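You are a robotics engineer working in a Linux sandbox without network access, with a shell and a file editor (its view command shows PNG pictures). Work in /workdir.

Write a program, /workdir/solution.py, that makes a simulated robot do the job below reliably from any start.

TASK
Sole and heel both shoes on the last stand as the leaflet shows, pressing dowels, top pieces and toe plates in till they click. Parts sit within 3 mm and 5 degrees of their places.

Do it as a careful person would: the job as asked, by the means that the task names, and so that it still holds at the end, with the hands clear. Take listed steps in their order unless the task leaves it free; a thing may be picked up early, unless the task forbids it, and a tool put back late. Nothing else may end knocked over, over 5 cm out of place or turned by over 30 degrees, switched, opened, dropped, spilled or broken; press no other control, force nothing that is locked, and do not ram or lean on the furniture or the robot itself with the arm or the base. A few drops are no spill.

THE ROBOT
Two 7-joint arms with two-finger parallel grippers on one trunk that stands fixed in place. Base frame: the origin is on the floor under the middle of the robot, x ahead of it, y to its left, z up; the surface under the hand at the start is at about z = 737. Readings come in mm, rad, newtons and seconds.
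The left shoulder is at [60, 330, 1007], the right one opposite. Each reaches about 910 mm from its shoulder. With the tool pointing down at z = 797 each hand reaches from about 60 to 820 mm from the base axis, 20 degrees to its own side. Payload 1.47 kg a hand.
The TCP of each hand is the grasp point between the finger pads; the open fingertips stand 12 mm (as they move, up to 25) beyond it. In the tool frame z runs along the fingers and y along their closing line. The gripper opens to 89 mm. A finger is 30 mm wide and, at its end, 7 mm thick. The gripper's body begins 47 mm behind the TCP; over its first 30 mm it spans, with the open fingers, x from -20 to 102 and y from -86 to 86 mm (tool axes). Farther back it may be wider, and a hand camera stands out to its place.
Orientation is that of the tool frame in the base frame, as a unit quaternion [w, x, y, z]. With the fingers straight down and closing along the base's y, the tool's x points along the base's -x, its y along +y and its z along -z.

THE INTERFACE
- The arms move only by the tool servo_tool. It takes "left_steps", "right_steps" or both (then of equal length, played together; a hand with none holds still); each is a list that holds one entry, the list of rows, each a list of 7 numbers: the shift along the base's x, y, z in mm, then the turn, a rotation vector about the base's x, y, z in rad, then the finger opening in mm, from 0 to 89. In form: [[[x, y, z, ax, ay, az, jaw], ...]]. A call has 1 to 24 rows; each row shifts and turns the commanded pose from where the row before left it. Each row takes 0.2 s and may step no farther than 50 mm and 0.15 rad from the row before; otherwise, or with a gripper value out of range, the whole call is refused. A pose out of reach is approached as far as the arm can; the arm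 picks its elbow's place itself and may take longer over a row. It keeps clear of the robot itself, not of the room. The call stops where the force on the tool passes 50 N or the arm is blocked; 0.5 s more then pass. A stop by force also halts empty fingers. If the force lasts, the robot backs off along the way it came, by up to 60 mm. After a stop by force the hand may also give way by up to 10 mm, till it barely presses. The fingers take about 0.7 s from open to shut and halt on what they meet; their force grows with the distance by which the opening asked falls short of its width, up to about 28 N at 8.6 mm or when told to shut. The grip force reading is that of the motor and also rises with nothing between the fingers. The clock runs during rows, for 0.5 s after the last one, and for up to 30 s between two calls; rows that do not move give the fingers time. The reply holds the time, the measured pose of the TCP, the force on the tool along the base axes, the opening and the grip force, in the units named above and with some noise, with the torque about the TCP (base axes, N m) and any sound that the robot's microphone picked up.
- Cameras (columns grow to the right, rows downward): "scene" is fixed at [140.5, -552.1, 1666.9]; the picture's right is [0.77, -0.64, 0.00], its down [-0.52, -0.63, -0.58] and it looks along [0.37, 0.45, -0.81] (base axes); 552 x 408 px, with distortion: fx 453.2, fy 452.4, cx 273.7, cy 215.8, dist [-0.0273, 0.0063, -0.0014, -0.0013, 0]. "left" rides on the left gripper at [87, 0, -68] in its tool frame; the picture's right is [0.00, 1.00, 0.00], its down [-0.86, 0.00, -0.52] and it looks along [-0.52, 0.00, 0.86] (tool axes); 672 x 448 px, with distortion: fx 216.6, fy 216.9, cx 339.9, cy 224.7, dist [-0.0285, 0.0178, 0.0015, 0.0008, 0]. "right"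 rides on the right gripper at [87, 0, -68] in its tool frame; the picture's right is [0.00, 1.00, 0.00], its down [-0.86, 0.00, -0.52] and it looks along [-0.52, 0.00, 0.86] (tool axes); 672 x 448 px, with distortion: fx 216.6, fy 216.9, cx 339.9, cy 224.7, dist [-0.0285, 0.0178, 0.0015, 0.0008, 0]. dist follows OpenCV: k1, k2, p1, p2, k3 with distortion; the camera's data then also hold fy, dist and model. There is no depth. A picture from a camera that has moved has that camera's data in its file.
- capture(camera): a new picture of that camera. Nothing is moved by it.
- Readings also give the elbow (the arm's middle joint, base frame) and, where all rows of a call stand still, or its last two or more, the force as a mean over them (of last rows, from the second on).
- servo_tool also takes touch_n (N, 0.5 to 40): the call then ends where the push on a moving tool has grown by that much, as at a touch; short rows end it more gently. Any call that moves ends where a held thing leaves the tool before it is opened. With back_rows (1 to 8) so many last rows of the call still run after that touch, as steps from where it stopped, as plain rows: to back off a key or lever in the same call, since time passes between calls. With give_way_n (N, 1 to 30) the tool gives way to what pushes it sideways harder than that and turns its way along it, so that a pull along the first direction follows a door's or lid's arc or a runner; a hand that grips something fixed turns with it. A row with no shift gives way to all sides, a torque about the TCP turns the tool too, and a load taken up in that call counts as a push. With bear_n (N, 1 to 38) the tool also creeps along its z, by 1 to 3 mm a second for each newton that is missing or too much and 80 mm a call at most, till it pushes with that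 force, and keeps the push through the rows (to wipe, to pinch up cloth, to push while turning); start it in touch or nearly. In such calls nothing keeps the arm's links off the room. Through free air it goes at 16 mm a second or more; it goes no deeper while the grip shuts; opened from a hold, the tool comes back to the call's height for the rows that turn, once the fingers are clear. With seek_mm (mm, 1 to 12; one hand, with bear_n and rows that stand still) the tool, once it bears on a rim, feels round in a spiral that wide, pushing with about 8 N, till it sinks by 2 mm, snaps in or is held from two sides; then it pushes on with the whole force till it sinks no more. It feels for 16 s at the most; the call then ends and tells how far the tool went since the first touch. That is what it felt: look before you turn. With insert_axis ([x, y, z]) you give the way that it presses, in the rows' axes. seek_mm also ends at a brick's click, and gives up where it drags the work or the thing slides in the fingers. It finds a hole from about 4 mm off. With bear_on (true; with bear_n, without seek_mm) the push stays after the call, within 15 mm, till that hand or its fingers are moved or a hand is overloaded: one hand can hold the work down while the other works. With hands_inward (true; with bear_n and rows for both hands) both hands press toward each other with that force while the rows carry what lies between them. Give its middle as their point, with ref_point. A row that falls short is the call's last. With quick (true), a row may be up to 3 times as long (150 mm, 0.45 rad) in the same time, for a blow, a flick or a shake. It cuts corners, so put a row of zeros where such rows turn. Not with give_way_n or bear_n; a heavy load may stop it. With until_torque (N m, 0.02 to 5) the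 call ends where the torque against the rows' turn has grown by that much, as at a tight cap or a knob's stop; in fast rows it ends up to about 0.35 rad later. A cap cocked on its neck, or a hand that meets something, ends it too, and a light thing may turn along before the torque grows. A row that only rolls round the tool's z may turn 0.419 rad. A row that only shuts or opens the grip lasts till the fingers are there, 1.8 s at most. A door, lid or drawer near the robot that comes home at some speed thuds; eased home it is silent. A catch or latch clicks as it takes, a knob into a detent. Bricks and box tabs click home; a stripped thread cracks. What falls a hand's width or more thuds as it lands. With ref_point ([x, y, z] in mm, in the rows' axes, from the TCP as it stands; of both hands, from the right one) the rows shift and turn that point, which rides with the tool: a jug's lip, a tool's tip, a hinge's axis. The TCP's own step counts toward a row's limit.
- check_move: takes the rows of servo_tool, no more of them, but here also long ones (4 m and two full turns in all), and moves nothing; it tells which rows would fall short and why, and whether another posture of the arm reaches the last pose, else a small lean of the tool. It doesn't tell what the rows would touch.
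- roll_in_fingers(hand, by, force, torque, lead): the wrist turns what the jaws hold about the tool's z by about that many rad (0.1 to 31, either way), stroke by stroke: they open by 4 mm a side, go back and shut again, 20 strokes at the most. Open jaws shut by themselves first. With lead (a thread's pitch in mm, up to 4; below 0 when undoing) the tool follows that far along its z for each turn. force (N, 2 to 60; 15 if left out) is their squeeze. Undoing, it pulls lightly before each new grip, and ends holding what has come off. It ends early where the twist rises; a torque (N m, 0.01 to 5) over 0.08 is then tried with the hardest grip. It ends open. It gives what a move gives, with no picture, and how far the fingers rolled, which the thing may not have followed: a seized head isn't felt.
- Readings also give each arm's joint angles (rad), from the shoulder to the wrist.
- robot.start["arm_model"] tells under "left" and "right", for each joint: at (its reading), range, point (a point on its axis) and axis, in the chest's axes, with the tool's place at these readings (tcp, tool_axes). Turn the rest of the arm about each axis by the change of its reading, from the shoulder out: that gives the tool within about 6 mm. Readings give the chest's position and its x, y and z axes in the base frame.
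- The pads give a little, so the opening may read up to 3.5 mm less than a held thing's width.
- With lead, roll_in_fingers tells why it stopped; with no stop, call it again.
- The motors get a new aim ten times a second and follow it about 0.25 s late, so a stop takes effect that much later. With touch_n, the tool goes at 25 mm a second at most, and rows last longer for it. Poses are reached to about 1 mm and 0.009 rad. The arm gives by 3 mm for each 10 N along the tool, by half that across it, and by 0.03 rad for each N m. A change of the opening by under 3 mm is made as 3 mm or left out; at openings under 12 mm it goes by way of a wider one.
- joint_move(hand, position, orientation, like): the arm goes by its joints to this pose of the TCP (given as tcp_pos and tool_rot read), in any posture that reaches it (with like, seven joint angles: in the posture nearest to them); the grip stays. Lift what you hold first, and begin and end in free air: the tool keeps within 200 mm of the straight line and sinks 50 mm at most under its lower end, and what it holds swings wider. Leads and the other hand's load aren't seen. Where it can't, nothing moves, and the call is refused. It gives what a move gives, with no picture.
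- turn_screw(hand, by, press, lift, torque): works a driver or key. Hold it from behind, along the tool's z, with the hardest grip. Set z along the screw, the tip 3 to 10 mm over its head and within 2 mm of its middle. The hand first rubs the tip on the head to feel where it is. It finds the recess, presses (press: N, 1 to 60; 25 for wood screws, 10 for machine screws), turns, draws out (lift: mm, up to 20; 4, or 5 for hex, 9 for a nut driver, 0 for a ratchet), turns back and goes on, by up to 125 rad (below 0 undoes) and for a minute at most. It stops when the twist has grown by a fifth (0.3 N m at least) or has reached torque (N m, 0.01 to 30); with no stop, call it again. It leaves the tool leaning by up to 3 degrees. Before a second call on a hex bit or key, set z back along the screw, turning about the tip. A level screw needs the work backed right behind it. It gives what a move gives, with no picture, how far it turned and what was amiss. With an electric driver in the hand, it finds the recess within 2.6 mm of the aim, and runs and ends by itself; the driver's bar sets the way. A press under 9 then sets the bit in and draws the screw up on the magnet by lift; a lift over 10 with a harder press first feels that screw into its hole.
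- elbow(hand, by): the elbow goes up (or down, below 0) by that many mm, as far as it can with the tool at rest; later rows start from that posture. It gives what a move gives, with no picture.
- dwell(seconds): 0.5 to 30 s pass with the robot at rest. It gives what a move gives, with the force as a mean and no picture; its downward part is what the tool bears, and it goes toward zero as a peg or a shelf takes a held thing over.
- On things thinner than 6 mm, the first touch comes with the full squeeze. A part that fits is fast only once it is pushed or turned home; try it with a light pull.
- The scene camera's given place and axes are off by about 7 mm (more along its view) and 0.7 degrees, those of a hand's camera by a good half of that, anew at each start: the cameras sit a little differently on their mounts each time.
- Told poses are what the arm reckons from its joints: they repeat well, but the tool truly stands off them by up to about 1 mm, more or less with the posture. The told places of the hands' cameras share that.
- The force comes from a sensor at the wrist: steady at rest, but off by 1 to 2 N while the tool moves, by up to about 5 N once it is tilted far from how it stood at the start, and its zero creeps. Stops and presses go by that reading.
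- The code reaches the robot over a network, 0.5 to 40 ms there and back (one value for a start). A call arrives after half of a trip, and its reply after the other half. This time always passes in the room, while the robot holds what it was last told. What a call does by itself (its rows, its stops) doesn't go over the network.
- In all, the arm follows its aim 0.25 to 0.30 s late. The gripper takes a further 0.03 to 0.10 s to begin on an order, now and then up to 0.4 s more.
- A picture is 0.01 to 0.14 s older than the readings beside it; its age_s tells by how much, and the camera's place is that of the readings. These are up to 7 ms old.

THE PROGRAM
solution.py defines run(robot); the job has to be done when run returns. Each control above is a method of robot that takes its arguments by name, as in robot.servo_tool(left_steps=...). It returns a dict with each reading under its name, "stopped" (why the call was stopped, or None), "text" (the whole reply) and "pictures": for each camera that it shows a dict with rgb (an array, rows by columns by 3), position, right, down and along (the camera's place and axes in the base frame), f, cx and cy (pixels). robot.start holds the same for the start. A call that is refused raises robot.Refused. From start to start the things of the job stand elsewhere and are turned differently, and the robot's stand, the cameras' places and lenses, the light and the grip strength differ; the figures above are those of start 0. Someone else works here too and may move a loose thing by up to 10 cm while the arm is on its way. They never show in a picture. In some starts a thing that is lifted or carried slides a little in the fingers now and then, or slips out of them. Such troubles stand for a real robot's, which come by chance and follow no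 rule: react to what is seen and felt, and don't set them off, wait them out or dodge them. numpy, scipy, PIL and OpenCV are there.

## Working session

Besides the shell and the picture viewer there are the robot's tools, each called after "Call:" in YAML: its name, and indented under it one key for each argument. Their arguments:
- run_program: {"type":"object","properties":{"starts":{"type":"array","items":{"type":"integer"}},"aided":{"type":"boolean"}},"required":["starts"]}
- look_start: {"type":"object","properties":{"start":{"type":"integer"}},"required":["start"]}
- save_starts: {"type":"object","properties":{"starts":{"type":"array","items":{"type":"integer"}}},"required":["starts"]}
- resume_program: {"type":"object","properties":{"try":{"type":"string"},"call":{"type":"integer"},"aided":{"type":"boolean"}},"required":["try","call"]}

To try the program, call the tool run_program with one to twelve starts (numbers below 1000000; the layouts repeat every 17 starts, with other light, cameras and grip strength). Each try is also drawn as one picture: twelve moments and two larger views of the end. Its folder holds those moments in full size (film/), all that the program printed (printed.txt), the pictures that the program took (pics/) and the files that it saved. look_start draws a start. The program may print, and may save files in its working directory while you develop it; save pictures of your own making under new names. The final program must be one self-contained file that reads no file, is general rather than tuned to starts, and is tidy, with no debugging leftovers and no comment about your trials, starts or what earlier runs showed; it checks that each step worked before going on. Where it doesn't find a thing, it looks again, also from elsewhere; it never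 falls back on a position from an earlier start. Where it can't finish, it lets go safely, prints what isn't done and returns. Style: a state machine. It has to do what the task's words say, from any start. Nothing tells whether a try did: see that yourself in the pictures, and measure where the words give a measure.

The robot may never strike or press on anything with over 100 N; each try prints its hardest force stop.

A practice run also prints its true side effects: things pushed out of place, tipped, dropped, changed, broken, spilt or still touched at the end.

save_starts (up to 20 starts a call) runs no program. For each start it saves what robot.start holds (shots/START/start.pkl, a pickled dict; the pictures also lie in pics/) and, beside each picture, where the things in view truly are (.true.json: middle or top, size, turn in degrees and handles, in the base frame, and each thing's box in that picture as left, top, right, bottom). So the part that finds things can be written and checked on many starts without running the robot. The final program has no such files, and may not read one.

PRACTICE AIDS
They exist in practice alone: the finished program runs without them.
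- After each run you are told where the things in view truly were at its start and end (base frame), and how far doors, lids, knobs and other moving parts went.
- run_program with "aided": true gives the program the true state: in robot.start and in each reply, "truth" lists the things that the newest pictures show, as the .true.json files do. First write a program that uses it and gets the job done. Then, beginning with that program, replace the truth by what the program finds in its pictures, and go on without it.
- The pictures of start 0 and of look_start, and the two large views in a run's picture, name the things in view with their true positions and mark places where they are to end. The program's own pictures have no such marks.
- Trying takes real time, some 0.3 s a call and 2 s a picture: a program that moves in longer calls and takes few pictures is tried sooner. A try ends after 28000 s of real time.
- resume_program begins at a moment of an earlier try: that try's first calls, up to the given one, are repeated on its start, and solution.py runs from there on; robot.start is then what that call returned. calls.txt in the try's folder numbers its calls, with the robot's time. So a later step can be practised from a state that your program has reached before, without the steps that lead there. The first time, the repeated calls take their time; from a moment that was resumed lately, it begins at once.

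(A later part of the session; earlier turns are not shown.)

Call:
run_program:
  starts: [156,157,158,159,160,161,162,163,164,165,166,167]

```text
start 156: the program ran to its end; ended at 1246 s after 614 calls; force stops 1, the hardest at 58 N; side effects: none; picture: runs/075_start156/film.png
truly, at the start (base frame, mm): steel shank middle [497.0, -411.0, 757.0], turned 8.0 degrees; cork filler middle [555.0, -340.0, 757.0], turned 8.0 degrees; leather sole middle [527.0, -155.0, 765.0], turned 8.0 degrees; dark heel lift middle [441.0, -268.0, 758.0], turned 8.0 degrees; pale heel lift middle [639.0, -240.0, 758.0], turned 8.0 degrees; dark heel lift middle [540.0, -254.0, 758.0], turned 8.0 degrees; steel shank middle [419.0, 462.0, 757.0], turned 20.0 degrees; cork filler middle [504.0, 426.0, 757.0], turned 20.0 degrees; leather sole middle [567.0, 250.0, 765.0], turned 20.0 degrees; dark heel lift middle [437.0, 309.0, 758.0], turned 20.0 degrees; pale heel lift middle [625.0, 378.0, 758.0], turned 20.0 degrees; dark heel lift middle [531.0, 343.0, 758.0], turned 20.0 degrees; heel dowel middle [589.0, -397.0, 766.0], turned 8.0 degrees; heel dowel middle [633.0, -390.0, 766.0], turned 8.0 degrees; rubber top piece middle [453.0, -355.0, 759.0], turned 8.0 degrees; toe plate middle [444.0, -495.0, 745.0], turned 111.0 degrees
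truly, at the end (base frame, mm): leather sole middle [511.0, -34.0, 871.0], turned 7.0 degrees; dark heel lift middle [423.0, -45.0, 869.0], turned 7.0 degrees; leather sole middle [497.0, 84.0, 871.0], turned 6.0 degrees; dark heel lift middle [410.0, 75.0, 881.0], turned 6.0 degrees; pale heel lift middle [409.0, 74.0, 875.0], turned 6.0 degrees; dark heel lift middle [409.0, 74.0, 869.0], turned 6.0 degrees; toe plate middle [619.0, -26.0, 877.0], turned 6.0 degrees; toe plate middle [604.0, 101.0, 877.0], turned 6.0 degrees; wax tin middle [441.0, -602.0, 750.0], turned -83.0 degrees; parts board middle [529.0, 351.0, 753.0], turned -70.0 degrees; cream jar middle [490.0, -677.0, 761.0], turned -83.0 degrees; parts board middle [542.0, -262.0, 753.0], turned -82.0 degrees; dauber middle [447.0, -737.0, 776.0], turned -83.0 degrees; edge dye bottle middle [493.0, -787.0, 774.0], turned -83.0 degrees
Setback: stopped in row 10 (right hand): the held thing left the tool; the commanded pose is now the measured one

start 157: the program ran to its end; ended at 1098 s after 540 calls; force stops 0; side effects: none; picture: runs/075_start157/film.png
truly, at the start (base frame, mm): steel shank middle [409.0, -442.0, 763.0], turned -7.0 degrees; cork filler middle [484.0, -387.0, 763.0], turned -7.0 degrees; leather sole middle [503.0, -201.0, 771.0], turned -7.0 degrees; dark heel lift middle [391.0, -289.0, 764.0], turned -7.0 degrees; pale heel lift middle [590.0, -312.0, 764.0], turned -7.0 degrees; dark heel lift middle [490.0, -301.0, 764.0], turned -7.0 degrees; steel shank middle [511.0, 400.0, 763.0], turned -18.0 degrees; cork filler middle [556.0, 320.0, 763.0], turned -18.0 degrees; leather sole middle [497.0, 142.0, 771.0], turned -18.0 degrees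; dark heel lift middle [431.0, 268.0, 764.0], turned -18.0 degrees; pale heel lift middle [621.0, 208.0, 764.0], turned -18.0 degrees; dark heel lift middle [526.0, 238.0, 764.0], turned -18.0 degrees; heel dowel middle [501.0, -451.0, 772.0], turned -7.0 degrees; heel dowel middle [546.0, -456.0, 772.0], turned -7.0 degrees; rubber top piece middle [381.0, -376.0, 765.0], turned -7.0 degrees; toe plate middle [423.0, -528.0, 751.0], turned -116.0 degrees
truly, at the end (base frame, mm): leather sole middle [506.0, -86.0, 877.0], turned 2.0 degrees; dark heel lift middle [419.0, -88.0, 887.0], turned 1.0 degrees; pale heel lift middle [418.0, -88.0, 881.0], turned 2.0 degrees; dark heel lift middle [418.0, -88.0, 875.0], turned 2.0 degrees; leather sole middle [503.0, 34.0, 877.0], turned 2.0 degrees; dark heel lift middle [415.0, 32.0, 887.0], turned 1.0 degrees; pale heel lift middle [415.0, 32.0, 881.0], turned 2.0 degrees; dark heel lift middle [415.0, 32.0, 875.0], turned 2.0 degrees; rubber top piece middle [418.0, -88.0, 895.0], turned 1.0 degrees; toe plate middle [614.0, -86.0, 883.0], turned 2.0 degrees; rubber top piece middle [415.0, 32.0, 895.0], turned 2.0 degrees; toe plate middle [611.0, 42.0, 883.0], turned 1.0 degrees; parts board middle [491.0, -309.0, 759.0], turned -97.0 degrees; wax tin middle [386.0, -644.0, 756.0], turned -88.0 degrees; parts board middle [530.0, 245.0, 759.0], turned -108.0 degrees; cream jar middle [428.0, -723.0, 767.0], turned -88.0 degrees

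start 158: the program ran to its end; ended at 1135 s after 556 calls; force stops 0; side effects: none; picture: runs/075_start158/film.png
truly, at the start (base frame, mm): steel shank middle [484.0, -445.0, 760.0], turned 5.0 degrees; cork filler middle [545.0, -377.0, 760.0], turned 5.0 degrees; leather sole middle [527.0, -190.0, 768.0], turned 5.0 degrees; dark heel lift middle [435.0, -299.0, 761.0], turned 5.0 degrees; pale heel lift middle [634.0, -281.0, 761.0], turned 5.0 degrees; dark heel lift middle [534.0, -290.0, 761.0], turned 5.0 degrees; steel shank middle [564.0, 448.0, 760.0], turned -10.0 degrees; cork filler middle [619.0, 374.0, 760.0], turned -10.0 degrees; leather sole middle [749.0, 155.0, 761.0], turned -179.0 degrees; dark heel lift middle [502.0, 307.0, 761.0], turned -10.0 degrees; pale heel lift middle [699.0, 271.0, 761.0], turned -10.0 degrees; dark heel lift middle [600.0, 289.0, 761.0], turned -10.0 degrees; heel dowel middle [576.0, -435.0, 769.0], turned 5.0 degrees; heel dowel middle [621.0, -431.0, 769.0], turned 5.0 degrees; rubber top piece middle [442.0, -387.0, 763.0], turned 5.0 degrees; toe plate middle [543.0, -504.0, 748.0], turned 148.0 degrees
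truly, at the end (base frame, mm): leather sole middle [557.0, -79.0, 875.0], turned 0.0 degrees; dark heel lift middle [469.0, -79.0, 885.0], turned 0.0 degrees; pale heel lift middle [469.0, -79.0, 879.0], turned 0.0 degrees; dark heel lift middle [469.0, -78.0, 873.0], turned 0.0 degrees; leather sole middle [557.0, 40.0, 875.0], turned 0.0 degrees; dark heel lift middle [470.0, 41.0, 885.0], turned 0.0 degrees; pale heel lift middle [469.0, 41.0, 879.0], turned 0.0 degrees; dark heel lift middle [470.0, 41.0, 873.0], turned 0.0 degrees; rubber top piece middle [469.0, -79.0, 892.0], turned 0.0 degrees; toe plate middle [665.0, -84.0, 881.0], turned 0.0 degrees; rubber top piece middle [469.0, 41.0, 892.0], turned 0.0 degrees; toe plate middle [666.0, 44.0, 881.0], turned 0.0 degrees; wax tin middle [419.0, -634.0, 754.0], turned -90.0 degrees; parts board middle [536.0, -298.0, 757.0], turned -85.0 degrees; cream jar middle [459.0, -714.0, 764.0], turned -90.0 degrees; parts board middle [603.0, 297.0, 757.0], turned -100.0 degrees
Setback: the toe plate sits askew

start 159: the program ran to its end; ended at 1239 s after 599 calls; force stops 1, the hardest at 60 N; side effects: none; picture: runs/075_start159/film.png
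truly, at the start (base frame, mm): steel shank middle [598.0, -314.0, 769.0], turned 1.0 degrees; cork filler middle [664.0, -249.0, 769.0], turned 1.0 degrees; leather sole middle [657.0, -62.0, 777.0], turned 1.0 degrees; dark heel lift middle [558.0, -165.0, 770.0], turned 1.0 degrees; pale heel lift middle [758.0, -160.0, 770.0], turned 1.0 degrees; dark heel lift middle [658.0, -162.0, 770.0], turned 1.0 degrees; steel shank middle [531.0, 532.0, 769.0], turned 9.0 degrees; cork filler middle [608.0, 481.0, 769.0], turned 9.0 degrees; leather sole middle [636.0, 296.0, 777.0], turned 9.0 degrees; dark heel lift middle [520.0, 379.0, 770.0], turned 9.0 degrees; pale heel lift middle [717.0, 411.0, 770.0], turned 9.0 degrees; dark heel lift middle [619.0, 395.0, 770.0], turned 9.0 degrees; heel dowel middle [690.0, -310.0, 778.0], turned 1.0 degrees; heel dowel middle [735.0, -309.0, 778.0], turned 1.0 degrees; rubber top piece middle [560.0, -253.0, 772.0], turned 1.0 degrees; toe plate middle [818.0, 100.0, 757.0], turned 81.0 degrees
truly, at the end (base frame, mm): leather sole middle [652.0, 56.0, 884.0], turned 5.0 degrees; dark heel lift middle [564.0, 48.0, 882.0], turned 5.0 degrees; pale heel lift middle [564.0, 48.0, 888.0], turned 5.0 degrees; dark heel lift middle [564.0, 48.0, 894.0], turned 5.0 degrees; leather sole middle [640.0, 175.0, 884.0], turned 6.0 degrees; dark heel lift middle [553.0, 167.0, 882.0], turned 6.0 degrees; pale heel lift middle [553.0, 167.0, 888.0], turned 5.0 degrees; dark heel lift middle [553.0, 167.0, 894.0], turned 5.0 degrees; rubber top piece middle [564.0, 47.0, 901.0], turned 5.0 degrees; toe plate middle [760.0, 62.0, 890.0], turned 5.0 degrees; rubber top piece middle [552.0, 167.0, 901.0], turned 5.0 degrees; toe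 plate middle [748.0, 189.0, 890.0], turned 5.0 degrees; wax tin middle [569.0, -510.0, 763.0], turned -85.0 degrees; parts board middle [619.0, 403.0, 766.0], turned -81.0 degrees; dauber middle [572.0, -645.0, 788.0], turned -85.0 degrees; cream jar middle [617.0, -586.0, 773.0], turned -85.0 degrees

start 160: the program ran to its end; ended at 1133 s after 559 calls; force stops 1, the hardest at 53 N; side effects: none; picture: runs/075_start160/film.png
truly, at the start (base frame, mm): steel shank middle [382.0, -426.0, 755.0], turned 0.0 degrees; cork filler middle [449.0, -363.0, 755.0], turned 0.0 degrees; leather sole middle [446.0, -176.0, 763.0], turned 0.0 degrees; dark heel lift middle [346.0, -276.0, 756.0], turned 0.0 degrees; pale heel lift middle [546.0, -275.0, 756.0], turned 0.0 degrees; dark heel lift middle [446.0, -276.0, 756.0], turned 0.0 degrees; steel shank middle [454.0, 428.0, 755.0], turned -4.0 degrees; cork filler middle [517.0, 361.0, 755.0], turned -4.0 degrees; leather sole middle [502.0, 174.0, 763.0], turned -4.0 degrees; dark heel lift middle [408.0, 281.0, 756.0], turned -4.0 degrees; pale heel lift middle [607.0, 268.0, 756.0], turned -4.0 degrees; dark heel lift middle [508.0, 274.0, 756.0], turned -4.0 degrees; heel dowel middle [475.0, -424.0, 764.0], turned 0.0 degrees; heel dowel middle [520.0, -423.0, 764.0], turned 0.0 degrees; rubber top piece middle [346.0, -364.0, 757.0], turned 0.0 degrees; toe plate middle [608.0, -221.0, 743.0], turned 23.0 degrees
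truly, at the end (base frame, mm): leather sole middle [461.0, -46.0, 869.0], turned 3.0 degrees; dark heel lift middle [373.0, -51.0, 879.0], turned 3.0 degrees; pale heel lift middle [373.0, -51.0, 873.0], turned 3.0 degrees; dark heel lift middle [373.0, -51.0, 867.0], turned 3.0 degrees; leather sole middle [455.0, 73.0, 869.0], turned 3.0 degrees; dark heel lift middle [367.0, 69.0, 879.0], turned 3.0 degrees; pale heel lift middle [367.0, 69.0, 873.0], turned 3.0 degrees; dark heel lift middle [367.0, 69.0, 867.0], turned 2.0 degrees; rubber top piece middle [373.0, -51.0, 887.0], turned 3.0 degrees; toe plate middle [569.0, -46.0, 875.0], turned 4.0 degrees; rubber top piece middle [367.0, 69.0, 887.0], turned 3.0 degrees; toe plate middle [563.0, 82.0, 875.0], turned 3.0 degrees; wax tin middle [352.0, -608.0, 748.0], turned -87.0 degrees; parts board middle [447.0, -284.0, 751.0], turned -90.0 degrees; parts board middle [509.0, 282.0, 751.0], turned -94.0 degrees; cream jar middle [396.0, -686.0, 759.0], turned -87.0 degrees

start 161: the program ran to its end; ended at 1145 s after 566 calls; force stops 2, the hardest at 50 N; side effects: none; picture: runs/075_start161/film.png
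truly, at the start (base frame, mm): steel shank middle [563.0, -386.0, 766.0], turned -2.0 degrees; cork filler middle [633.0, -326.0, 766.0], turned -2.0 degrees; leather sole middle [637.0, -139.0, 774.0], turned -2.0 degrees; dark heel lift middle [533.0, -235.0, 767.0], turned -2.0 degrees; pale heel lift middle [732.0, -242.0, 767.0], turned -2.0 degrees; dark heel lift middle [632.0, -239.0, 767.0], turned -2.0 degrees; steel shank middle [473.0, 486.0, 766.0], turned 15.0 degrees; cork filler middle [555.0, 443.0, 766.0], turned 15.0 degrees; leather sole middle [792.0, 203.0, 752.0], turned 77.0 degrees; dark heel lift middle [478.0, 332.0, 767.0], turned 15.0 degrees; pale heel lift middle [671.0, 384.0, 767.0], turned 15.0 degrees; dark heel lift middle [574.0, 358.0, 767.0], turned 15.0 degrees; heel dowel middle [656.0, -388.0, 775.0], turned -2.0 degrees; heel dowel middle [701.0, -389.0, 775.0], turned -2.0 degrees; rubber top piece middle [529.0, -323.0, 769.0], turned -2.0 degrees; toe plate middle [769.0, -348.0, 763.0], turned -140.0 degrees
truly, at the end (base frame, mm): leather sole middle [613.0, 19.0, 880.0], turned 5.0 degrees; dark heel lift middle [525.0, 10.0, 878.0], turned 5.0 degrees; pale heel lift middle [525.0, 10.0, 884.0], turned 6.0 degrees; dark heel lift middle [525.0, 10.0, 890.0], turned 6.0 degrees; leather sole middle [602.0, 138.0, 880.0], turned 5.0 degrees; dark heel lift middle [514.0, 130.0, 890.0], turned 5.0 degrees; rubber top piece middle [525.0, 10.0, 898.0], turned 6.0 degrees; toe plate middle [721.0, 25.0, 886.0], turned 5.0 degrees; rubber top piece middle [514.0, 129.0, 898.0], turned 3.0 degrees; toe plate middle [709.0, 152.0, 886.0], turned 7.0 degrees; wax tin middle [531.0, -547.0, 760.0], turned -85.0 degrees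; parts board middle [573.0, 366.0, 763.0], turned -75.0 degrees; dauber middle [534.0, -682.0, 785.0], turned -85.0 degrees; parts board middle [633.0, -247.0, 763.0], turned -92.0 degrees

start 162: the program ran to its end; ended at 1146 s after 570 calls; force stops 1, the hardest at 59 N; side effects: none; picture: runs/075_start162/film.png
truly, at the start (base frame, mm): steel shank middle [457.0, -362.0, 769.0], turned -7.0 degrees; cork filler middle [532.0, -308.0, 770.0], turned -7.0 degrees; leather sole middle [553.0, -122.0, 778.0], turned -7.0 degrees; dark heel lift middle [440.0, -209.0, 771.0], turned -7.0 degrees; pale heel lift middle [638.0, -234.0, 771.0], turned -7.0 degrees; dark heel lift middle [539.0, -221.0, 771.0], turned -7.0 degrees; steel shank middle [675.0, 456.0, 769.0], turned -23.0 degrees; cork filler middle [712.0, 372.0, 770.0], turned -23.0 degrees; leather sole middle [637.0, 201.0, 778.0], turned -23.0 degrees; dark heel lift middle [583.0, 332.0, 771.0], turned -23.0 degrees; pale heel lift middle [767.0, 254.0, 771.0], turned -23.0 degrees; dark heel lift middle [675.0, 293.0, 771.0], turned -23.0 degrees; heel dowel middle [549.0, -372.0, 779.0], turned -7.0 degrees; heel dowel middle [594.0, -377.0, 779.0], turned -7.0 degrees; rubber top piece middle [429.0, -296.0, 772.0], turned -7.0 degrees; toe plate middle [546.0, -466.0, 758.0], turned -5.0 degrees
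truly, at the end (base frame, mm): leather sole middle [570.0, -17.0, 884.0], turned -5.0 degrees; dark heel lift middle [483.0, -10.0, 894.0], turned -5.0 degrees; pale heel lift middle [483.0, -10.0, 888.0], turned -5.0 degrees; dark heel lift middle [483.0, -9.0, 882.0], turned -5.0 degrees; leather sole middle [580.0, 103.0, 884.0], turned -5.0 degrees; dark heel lift middle [493.0, 110.0, 894.0], turned -5.0 degrees; pale heel lift middle [493.0, 110.0, 888.0], turned -5.0 degrees; dark heel lift middle [492.0, 110.0, 882.0], turned -5.0 degrees; rubber top piece middle [483.0, -10.0, 901.0], turned -5.0 degrees; toe plate middle [678.0, -29.0, 890.0], turned -5.0 degrees; rubber top piece middle [492.0, 110.0, 901.0], turned -5.0 degrees; toe plate middle [689.0, 98.0, 890.0], turned -6.0 degrees; wax tin middle [391.0, -559.0, 763.0], turned -95.0 degrees; cream jar middle [425.0, -642.0, 774.0], turned -95.0 degrees; dauber middle [370.0, -693.0, 789.0], turned -95.0 degrees; parts board middle [539.0, -229.0, 766.0], turned -97.0 degrees

start 163: the program ran to its end; ended at 1275 s after 616 calls; force stops 0; side effects: none; picture: runs/075_start163/film.png
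truly, at the start (base frame, mm): steel shank middle [585.0, -346.0, 763.0], turned 6.0 degrees; cork filler middle [646.0, -276.0, 763.0], turned 6.0 degrees; leather sole middle [625.0, -90.0, 771.0], turned 6.0 degrees; dark heel lift middle [534.0, -200.0, 764.0], turned 6.0 degrees; pale heel lift middle [733.0, -180.0, 764.0], turned 6.0 degrees; dark heel lift middle [634.0, -190.0, 764.0], turned 6.0 degrees; steel shank middle [531.0, 525.0, 763.0], turned 14.0 degrees; cork filler middle [612.0, 480.0, 763.0], turned 14.0 degrees; leather sole middle [656.0, 298.0, 771.0], turned 14.0 degrees; dark heel lift middle [533.0, 371.0, 764.0], turned 14.0 degrees; pale heel lift middle [727.0, 420.0, 764.0], turned 14.0 degrees; dark heel lift middle [630.0, 395.0, 764.0], turned 14.0 degrees; heel dowel middle [677.0, -335.0, 772.0], turned 6.0 degrees; heel dowel middle [722.0, -330.0, 772.0], turned 6.0 degrees; rubber top piece middle [543.0, -288.0, 765.0], turned 6.0 degrees; toe plate middle [633.0, -398.0, 751.0], turned -17.0 degrees
truly, at the end (base frame, mm): leather sole middle [634.0, 29.0, 877.0], turned 5.0 degrees; dark heel lift middle [546.0, 21.0, 887.0], turned 5.0 degrees; pale heel lift middle [546.0, 21.0, 881.0], turned 5.0 degrees; dark heel lift middle [546.0, 21.0, 875.0], turned 5.0 degrees; leather sole middle [624.0, 148.0, 877.0], turned 5.0 degrees; dark heel lift middle [536.0, 140.0, 875.0], turned 4.0 degrees; pale heel lift middle [536.0, 141.0, 881.0], turned 5.0 degrees; dark heel lift middle [536.0, 141.0, 887.0], turned 4.0 degrees; rubber top piece middle [546.0, 21.0, 895.0], turned 7.0 degrees; toe plate middle [742.0, 34.0, 883.0], turned 5.0 degrees; rubber top piece middle [536.0, 141.0, 895.0], turned 3.0 degrees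; toe plate middle [731.0, 161.0, 883.0], turned 6.0 degrees; wax tin middle [546.0, -536.0, 757.0], turned -85.0 degrees; parts board middle [629.0, 403.0, 760.0], turned -76.0 degrees; dauber middle [547.0, -671.0, 782.0], turned -85.0 degrees
Setback: the arm does not get there

start 164: the program ran to its end; ended at 1810 s after 871 calls; force stops 0; side effects: none; picture: runs/075_start164/film.png
truly, at the start (base frame, mm): steel shank middle [347.0, -461.0, 758.0], turned -2.0 degrees; cork filler middle [416.0, -400.0, 758.0], turned -2.0 degrees; leather sole middle [419.0, -213.0, 767.0], turned -2.0 degrees; dark heel lift middle [315.0, -310.0, 760.0], turned -2.0 degrees; pale heel lift middle [515.0, -316.0, 760.0], turned -2.0 degrees; dark heel lift middle [415.0, -313.0, 760.0], turned -2.0 degrees; steel shank middle [537.0, 383.0, 758.0], turned -11.0 degrees; cork filler middle [591.0, 309.0, 758.0], turned -11.0 degrees; leather sole middle [553.0, 126.0, 767.0], turned -11.0 degrees; dark heel lift middle [473.0, 243.0, 760.0], turned -11.0 degrees; pale heel lift middle [669.0, 205.0, 760.0], turned -11.0 degrees; dark heel lift middle [571.0, 224.0, 760.0], turned -11.0 degrees; heel dowel middle [439.0, -462.0, 768.0], turned -2.0 degrees; heel dowel middle [484.0, -463.0, 768.0], turned -2.0 degrees; rubber top piece middle [312.0, -398.0, 761.0], turned -2.0 degrees; toe plate middle [580.0, -249.0, 747.0], turned 140.0 degrees
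truly, at the end (base frame, mm): leather sole middle [439.0, -93.0, 873.0], turned -3.0 degrees; dark heel lift middle [352.0, -88.0, 883.0], turned -3.0 degrees; pale heel lift middle [352.0, -88.0, 877.0], turned -3.0 degrees; dark heel lift middle [351.0, -88.0, 871.0], turned -3.0 degrees; leather sole middle [446.0, 27.0, 873.0], turned -4.0 degrees; dark heel lift middle [358.0, 33.0, 883.0], turned -3.0 degrees; pale heel lift middle [359.0, 32.0, 877.0], turned -4.0 degrees; dark heel lift middle [358.0, 32.0, 871.0], turned -4.0 degrees; rubber top piece middle [351.0, -88.0, 890.0], turned -6.0 degrees; toe plate middle [547.0, -103.0, 879.0], turned -2.0 degrees; rubber top piece middle [358.0, 32.0, 890.0], turned -4.0 degrees; toe plate middle [359.0, 32.0, 900.0], turned 153.0 degrees; parts board middle [416.0, -321.0, 755.0], turned -92.0 degrees; wax tin middle [272.0, -639.0, 752.0], turned -93.0 degrees; cream jar middle [307.0, -722.0, 763.0], turned -93.0 degrees; leaflet middle [711.0, -384.0, 871.0], turned -95.0 degrees
Setback: stopped in row 8 (right hand): the held thing left the tool; the commanded pose is now the measured one
Setback: the toe plate is not where it was
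Setback: the grip has missed
Setback: a mat has been moved
Setback: a mat has been moved
Setback: a mat has been moved
Setback: a mat has been moved
Setback: a mat has been moved
Setback: a mat has been moved
Setback: a mat has been moved
Setback: a mat has been moved
Setback: a mat has been moved
Setback: a mat has been moved
Setback: a mat has been moved
Not done: toe plate (left shoe)

start 165: the program ran to its end; ended at 1229 s after 612 calls; force stops 0; side effects: none; picture: runs/075_start165/film.png
truly, at the start (base frame, mm): steel shank middle [358.0, -574.0, 750.0], turned -2.0 degrees; cork filler middle [428.0, -514.0, 750.0], turned -2.0 degrees; leather sole middle [434.0, -327.0, 758.0], turned -2.0 degrees; dark heel lift middle [328.0, -423.0, 751.0], turned -2.0 degrees; pale heel lift middle [528.0, -431.0, 751.0], turned -2.0 degrees; dark heel lift middle [428.0, -427.0, 751.0], turned -2.0 degrees; steel shank middle [474.0, 323.0, 750.0], turned -6.0 degrees; cork filler middle [534.0, 253.0, 750.0], turned -6.0 degrees; leather sole middle [512.0, 68.0, 758.0], turned -6.0 degrees; dark heel lift middle [422.0, 178.0, 751.0], turned -6.0 degrees; pale heel lift middle [621.0, 157.0, 751.0], turned -6.0 degrees; dark heel lift middle [521.0, 168.0, 751.0], turned -6.0 degrees; heel dowel middle [451.0, -576.0, 759.0], turned -2.0 degrees; heel dowel middle [496.0, -578.0, 759.0], turned -2.0 degrees; rubber top piece middle [325.0, -511.0, 753.0], turned -2.0 degrees; toe plate middle [474.0, -635.0, 738.0], turned -30.0 degrees
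truly, at the end (base frame, mm): leather sole middle [479.0, -178.0, 864.0], turned -4.0 degrees; dark heel lift middle [391.0, -172.0, 874.0], turned -4.0 degrees; pale heel lift middle [391.0, -173.0, 868.0], turned -4.0 degrees; dark heel lift middle [391.0, -172.0, 862.0], turned -4.0 degrees; leather sole middle [487.0, -59.0, 864.0], turned -4.0 degrees; dark heel lift middle [399.0, -54.0, 874.0], turned -3.0 degrees; pale heel lift middle [399.0, -53.0, 868.0], turned -3.0 degrees; dark heel lift middle [399.0, -54.0, 862.0], turned -4.0 degrees; rubber top piece middle [391.0, -173.0, 882.0], turned -4.0 degrees; toe plate middle [587.0, -190.0, 871.0], turned -3.0 degrees; rubber top piece middle [399.0, -53.0, 882.0], turned -4.0 degrees; toe plate middle [595.0, -62.0, 871.0], turned -4.0 degrees; parts board middle [429.0, -435.0, 747.0], turned -92.0 degrees; leaflet middle [722.0, -445.0, 863.0], turned -100.0 degrees; wax tin middle [308.0, -724.0, 744.0], turned -94.0 degrees; parts board middle [523.0, 175.0, 747.0], turned -96.0 degrees
Setback: stopped in row 10 (right hand): the held thing left the tool; the commanded pose is now the measured one

start 166: the program ran to its end; ended at 1136 s after 567 calls; force stops 2, the hardest at 62 N; side effects: none; picture: runs/075_start166/film.png
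truly, at the start (base frame, mm): steel shank middle [462.0, -400.0, 760.0], turned 2.0 degrees; cork filler middle [527.0, -334.0, 761.0], turned 2.0 degrees; leather sole middle [517.0, -147.0, 769.0], turned 2.0 degrees; dark heel lift middle [420.0, -251.0, 762.0], turned 2.0 degrees; pale heel lift middle [620.0, -243.0, 762.0], turned 2.0 degrees; dark heel lift middle [520.0, -247.0, 762.0], turned 2.0 degrees; steel shank middle [475.0, 431.0, 760.0], turned -1.0 degrees; cork filler middle [542.0, 367.0, 761.0], turned -1.0 degrees; leather sole middle [536.0, 180.0, 769.0], turned -1.0 degrees; dark heel lift middle [436.0, 282.0, 762.0], turned -1.0 degrees; pale heel lift middle [636.0, 278.0, 762.0], turned -1.0 degrees; dark heel lift middle [536.0, 280.0, 762.0], turned -1.0 degrees; heel dowel middle [554.0, -394.0, 770.0], turned 2.0 degrees; heel dowel middle [599.0, -392.0, 770.0], turned 2.0 degrees; rubber top piece middle [423.0, -339.0, 763.0], turned 2.0 degrees; toe plate middle [567.0, -466.0, 749.0], turned 97.0 degrees
truly, at the end (base frame, mm): leather sole middle [534.0, -42.0, 875.0], turned 0.0 degrees; dark heel lift middle [447.0, -43.0, 885.0], turned 1.0 degrees; pale heel lift middle [447.0, -43.0, 879.0], turned 1.0 degrees; dark heel lift middle [446.0, -42.0, 873.0], turned 1.0 degrees; leather sole middle [533.0, 78.0, 875.0], turned 1.0 degrees; dark heel lift middle [445.0, 78.0, 885.0], turned 0.0 degrees; pale heel lift middle [445.0, 78.0, 879.0], turned 1.0 degrees; dark heel lift middle [445.0, 77.0, 873.0], turned 1.0 degrees; rubber top piece middle [446.0, -43.0, 892.0], turned 0.0 degrees; toe plate middle [643.0, -45.0, 881.0], turned 0.0 degrees; rubber top piece middle [445.0, 77.0, 892.0], turned 1.0 degrees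; toe plate middle [642.0, 83.0, 881.0], turned 0.0 degrees; wax tin middle [404.0, -598.0, 754.0], turned -89.0 degrees; parts board middle [538.0, 288.0, 757.0], turned -91.0 degrees; cream jar middle [445.0, -678.0, 765.0], turned -89.0 degrees; parts board middle [521.0, -255.0, 757.0], turned -88.0 degrees

start 167: the program ran to its end; ended at 1225 s after 607 calls; force stops 1, the hardest at 50 N; side effects: none; picture: runs/075_start167/film.png
truly, at the start (base frame, mm): steel shank middle [493.0, -388.0, 758.0], turned -6.0 degrees; cork filler middle [567.0, -333.0, 758.0], turned -6.0 degrees; leather sole middle [502.0, -145.0, 761.0], turned -2.0 degrees; dark heel lift middle [473.0, -235.0, 759.0], turned -6.0 degrees; pale heel lift middle [672.0, -257.0, 759.0], turned -6.0 degrees; dark heel lift middle [573.0, -246.0, 759.0], turned -6.0 degrees; steel shank middle [550.0, 473.0, 758.0], turned -8.0 degrees; cork filler middle [607.0, 401.0, 758.0], turned -8.0 degrees; leather sole middle [578.0, 216.0, 766.0], turned -8.0 degrees; dark heel lift middle [492.0, 330.0, 759.0], turned -8.0 degrees; pale heel lift middle [690.0, 301.0, 759.0], turned -8.0 degrees; dark heel lift middle [591.0, 315.0, 759.0], turned -8.0 degrees; heel dowel middle [585.0, -396.0, 767.0], turned -6.0 degrees; heel dowel middle [630.0, -401.0, 767.0], turned -6.0 degrees; rubber top piece middle [464.0, -323.0, 760.0], turned -6.0 degrees; toe plate middle [557.0, -454.0, 746.0], turned -11.0 degrees
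truly, at the end (base frame, mm): leather sole middle [582.0, -20.0, 872.0], turned -6.0 degrees; dark heel lift middle [495.0, -11.0, 882.0], turned -6.0 degrees; pale heel lift middle [494.0, -11.0, 876.0], turned -6.0 degrees; dark heel lift middle [494.0, -11.0, 870.0], turned -6.0 degrees; leather sole middle [594.0, 100.0, 872.0], turned -6.0 degrees; pale heel lift middle [507.0, 109.0, 876.0], turned -6.0 degrees; dark heel lift middle [506.0, 109.0, 870.0], turned -6.0 degrees; rubber top piece middle [494.0, -10.0, 890.0], turned -6.0 degrees; toe plate middle [690.0, -34.0, 878.0], turned -4.0 degrees; toe plate middle [702.0, 93.0, 878.0], turned -6.0 degrees; wax tin middle [392.0, -558.0, 752.0], turned -96.0 degrees; cream jar middle [424.0, -641.0, 762.0], turned -96.0 degrees; dauber middle [368.0, -691.0, 777.0], turned -96.0 degrees; parts board middle [594.0, 323.0, 755.0], turned -98.0 degrees; parts board middle [573.0, -254.0, 755.0], turned -96.0 degrees; edge dye bottle middle [403.0, -750.0, 776.0], turned -96.0 degrees
Setback: the grip has missed
```

```bash
cd /workdir && ls runs | tail -15 && cat runs/075_start164/printed.txt | tail -40 && ls runs/075_start164/pics | wc -l
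```

```text
074_start153
074_start154
074_start155
075_start156
075_start157
075_start158
075_start159
075_start160
075_start161
075_start162
075_start163
075_start164
075_start165
075_start166
075_start167
Setback: stopped in row 8 (right hand): the held thing left the tool; the commanded pose is now the measured one
Setback: the toe plate is not where it was
Setback: the grip has missed
Setback: a mat has been moved
Setback: a mat has been moved
Setback: a mat has been moved
Setback: a mat has been moved
Setback: a mat has been moved
Setback: a mat has been moved
Setback: a mat has been moved
Setback: a mat has been moved
Setback: a mat has been moved
Setback: a mat has been moved
Setback: a mat has been moved
Not done: toe plate (left shoe)
294
```

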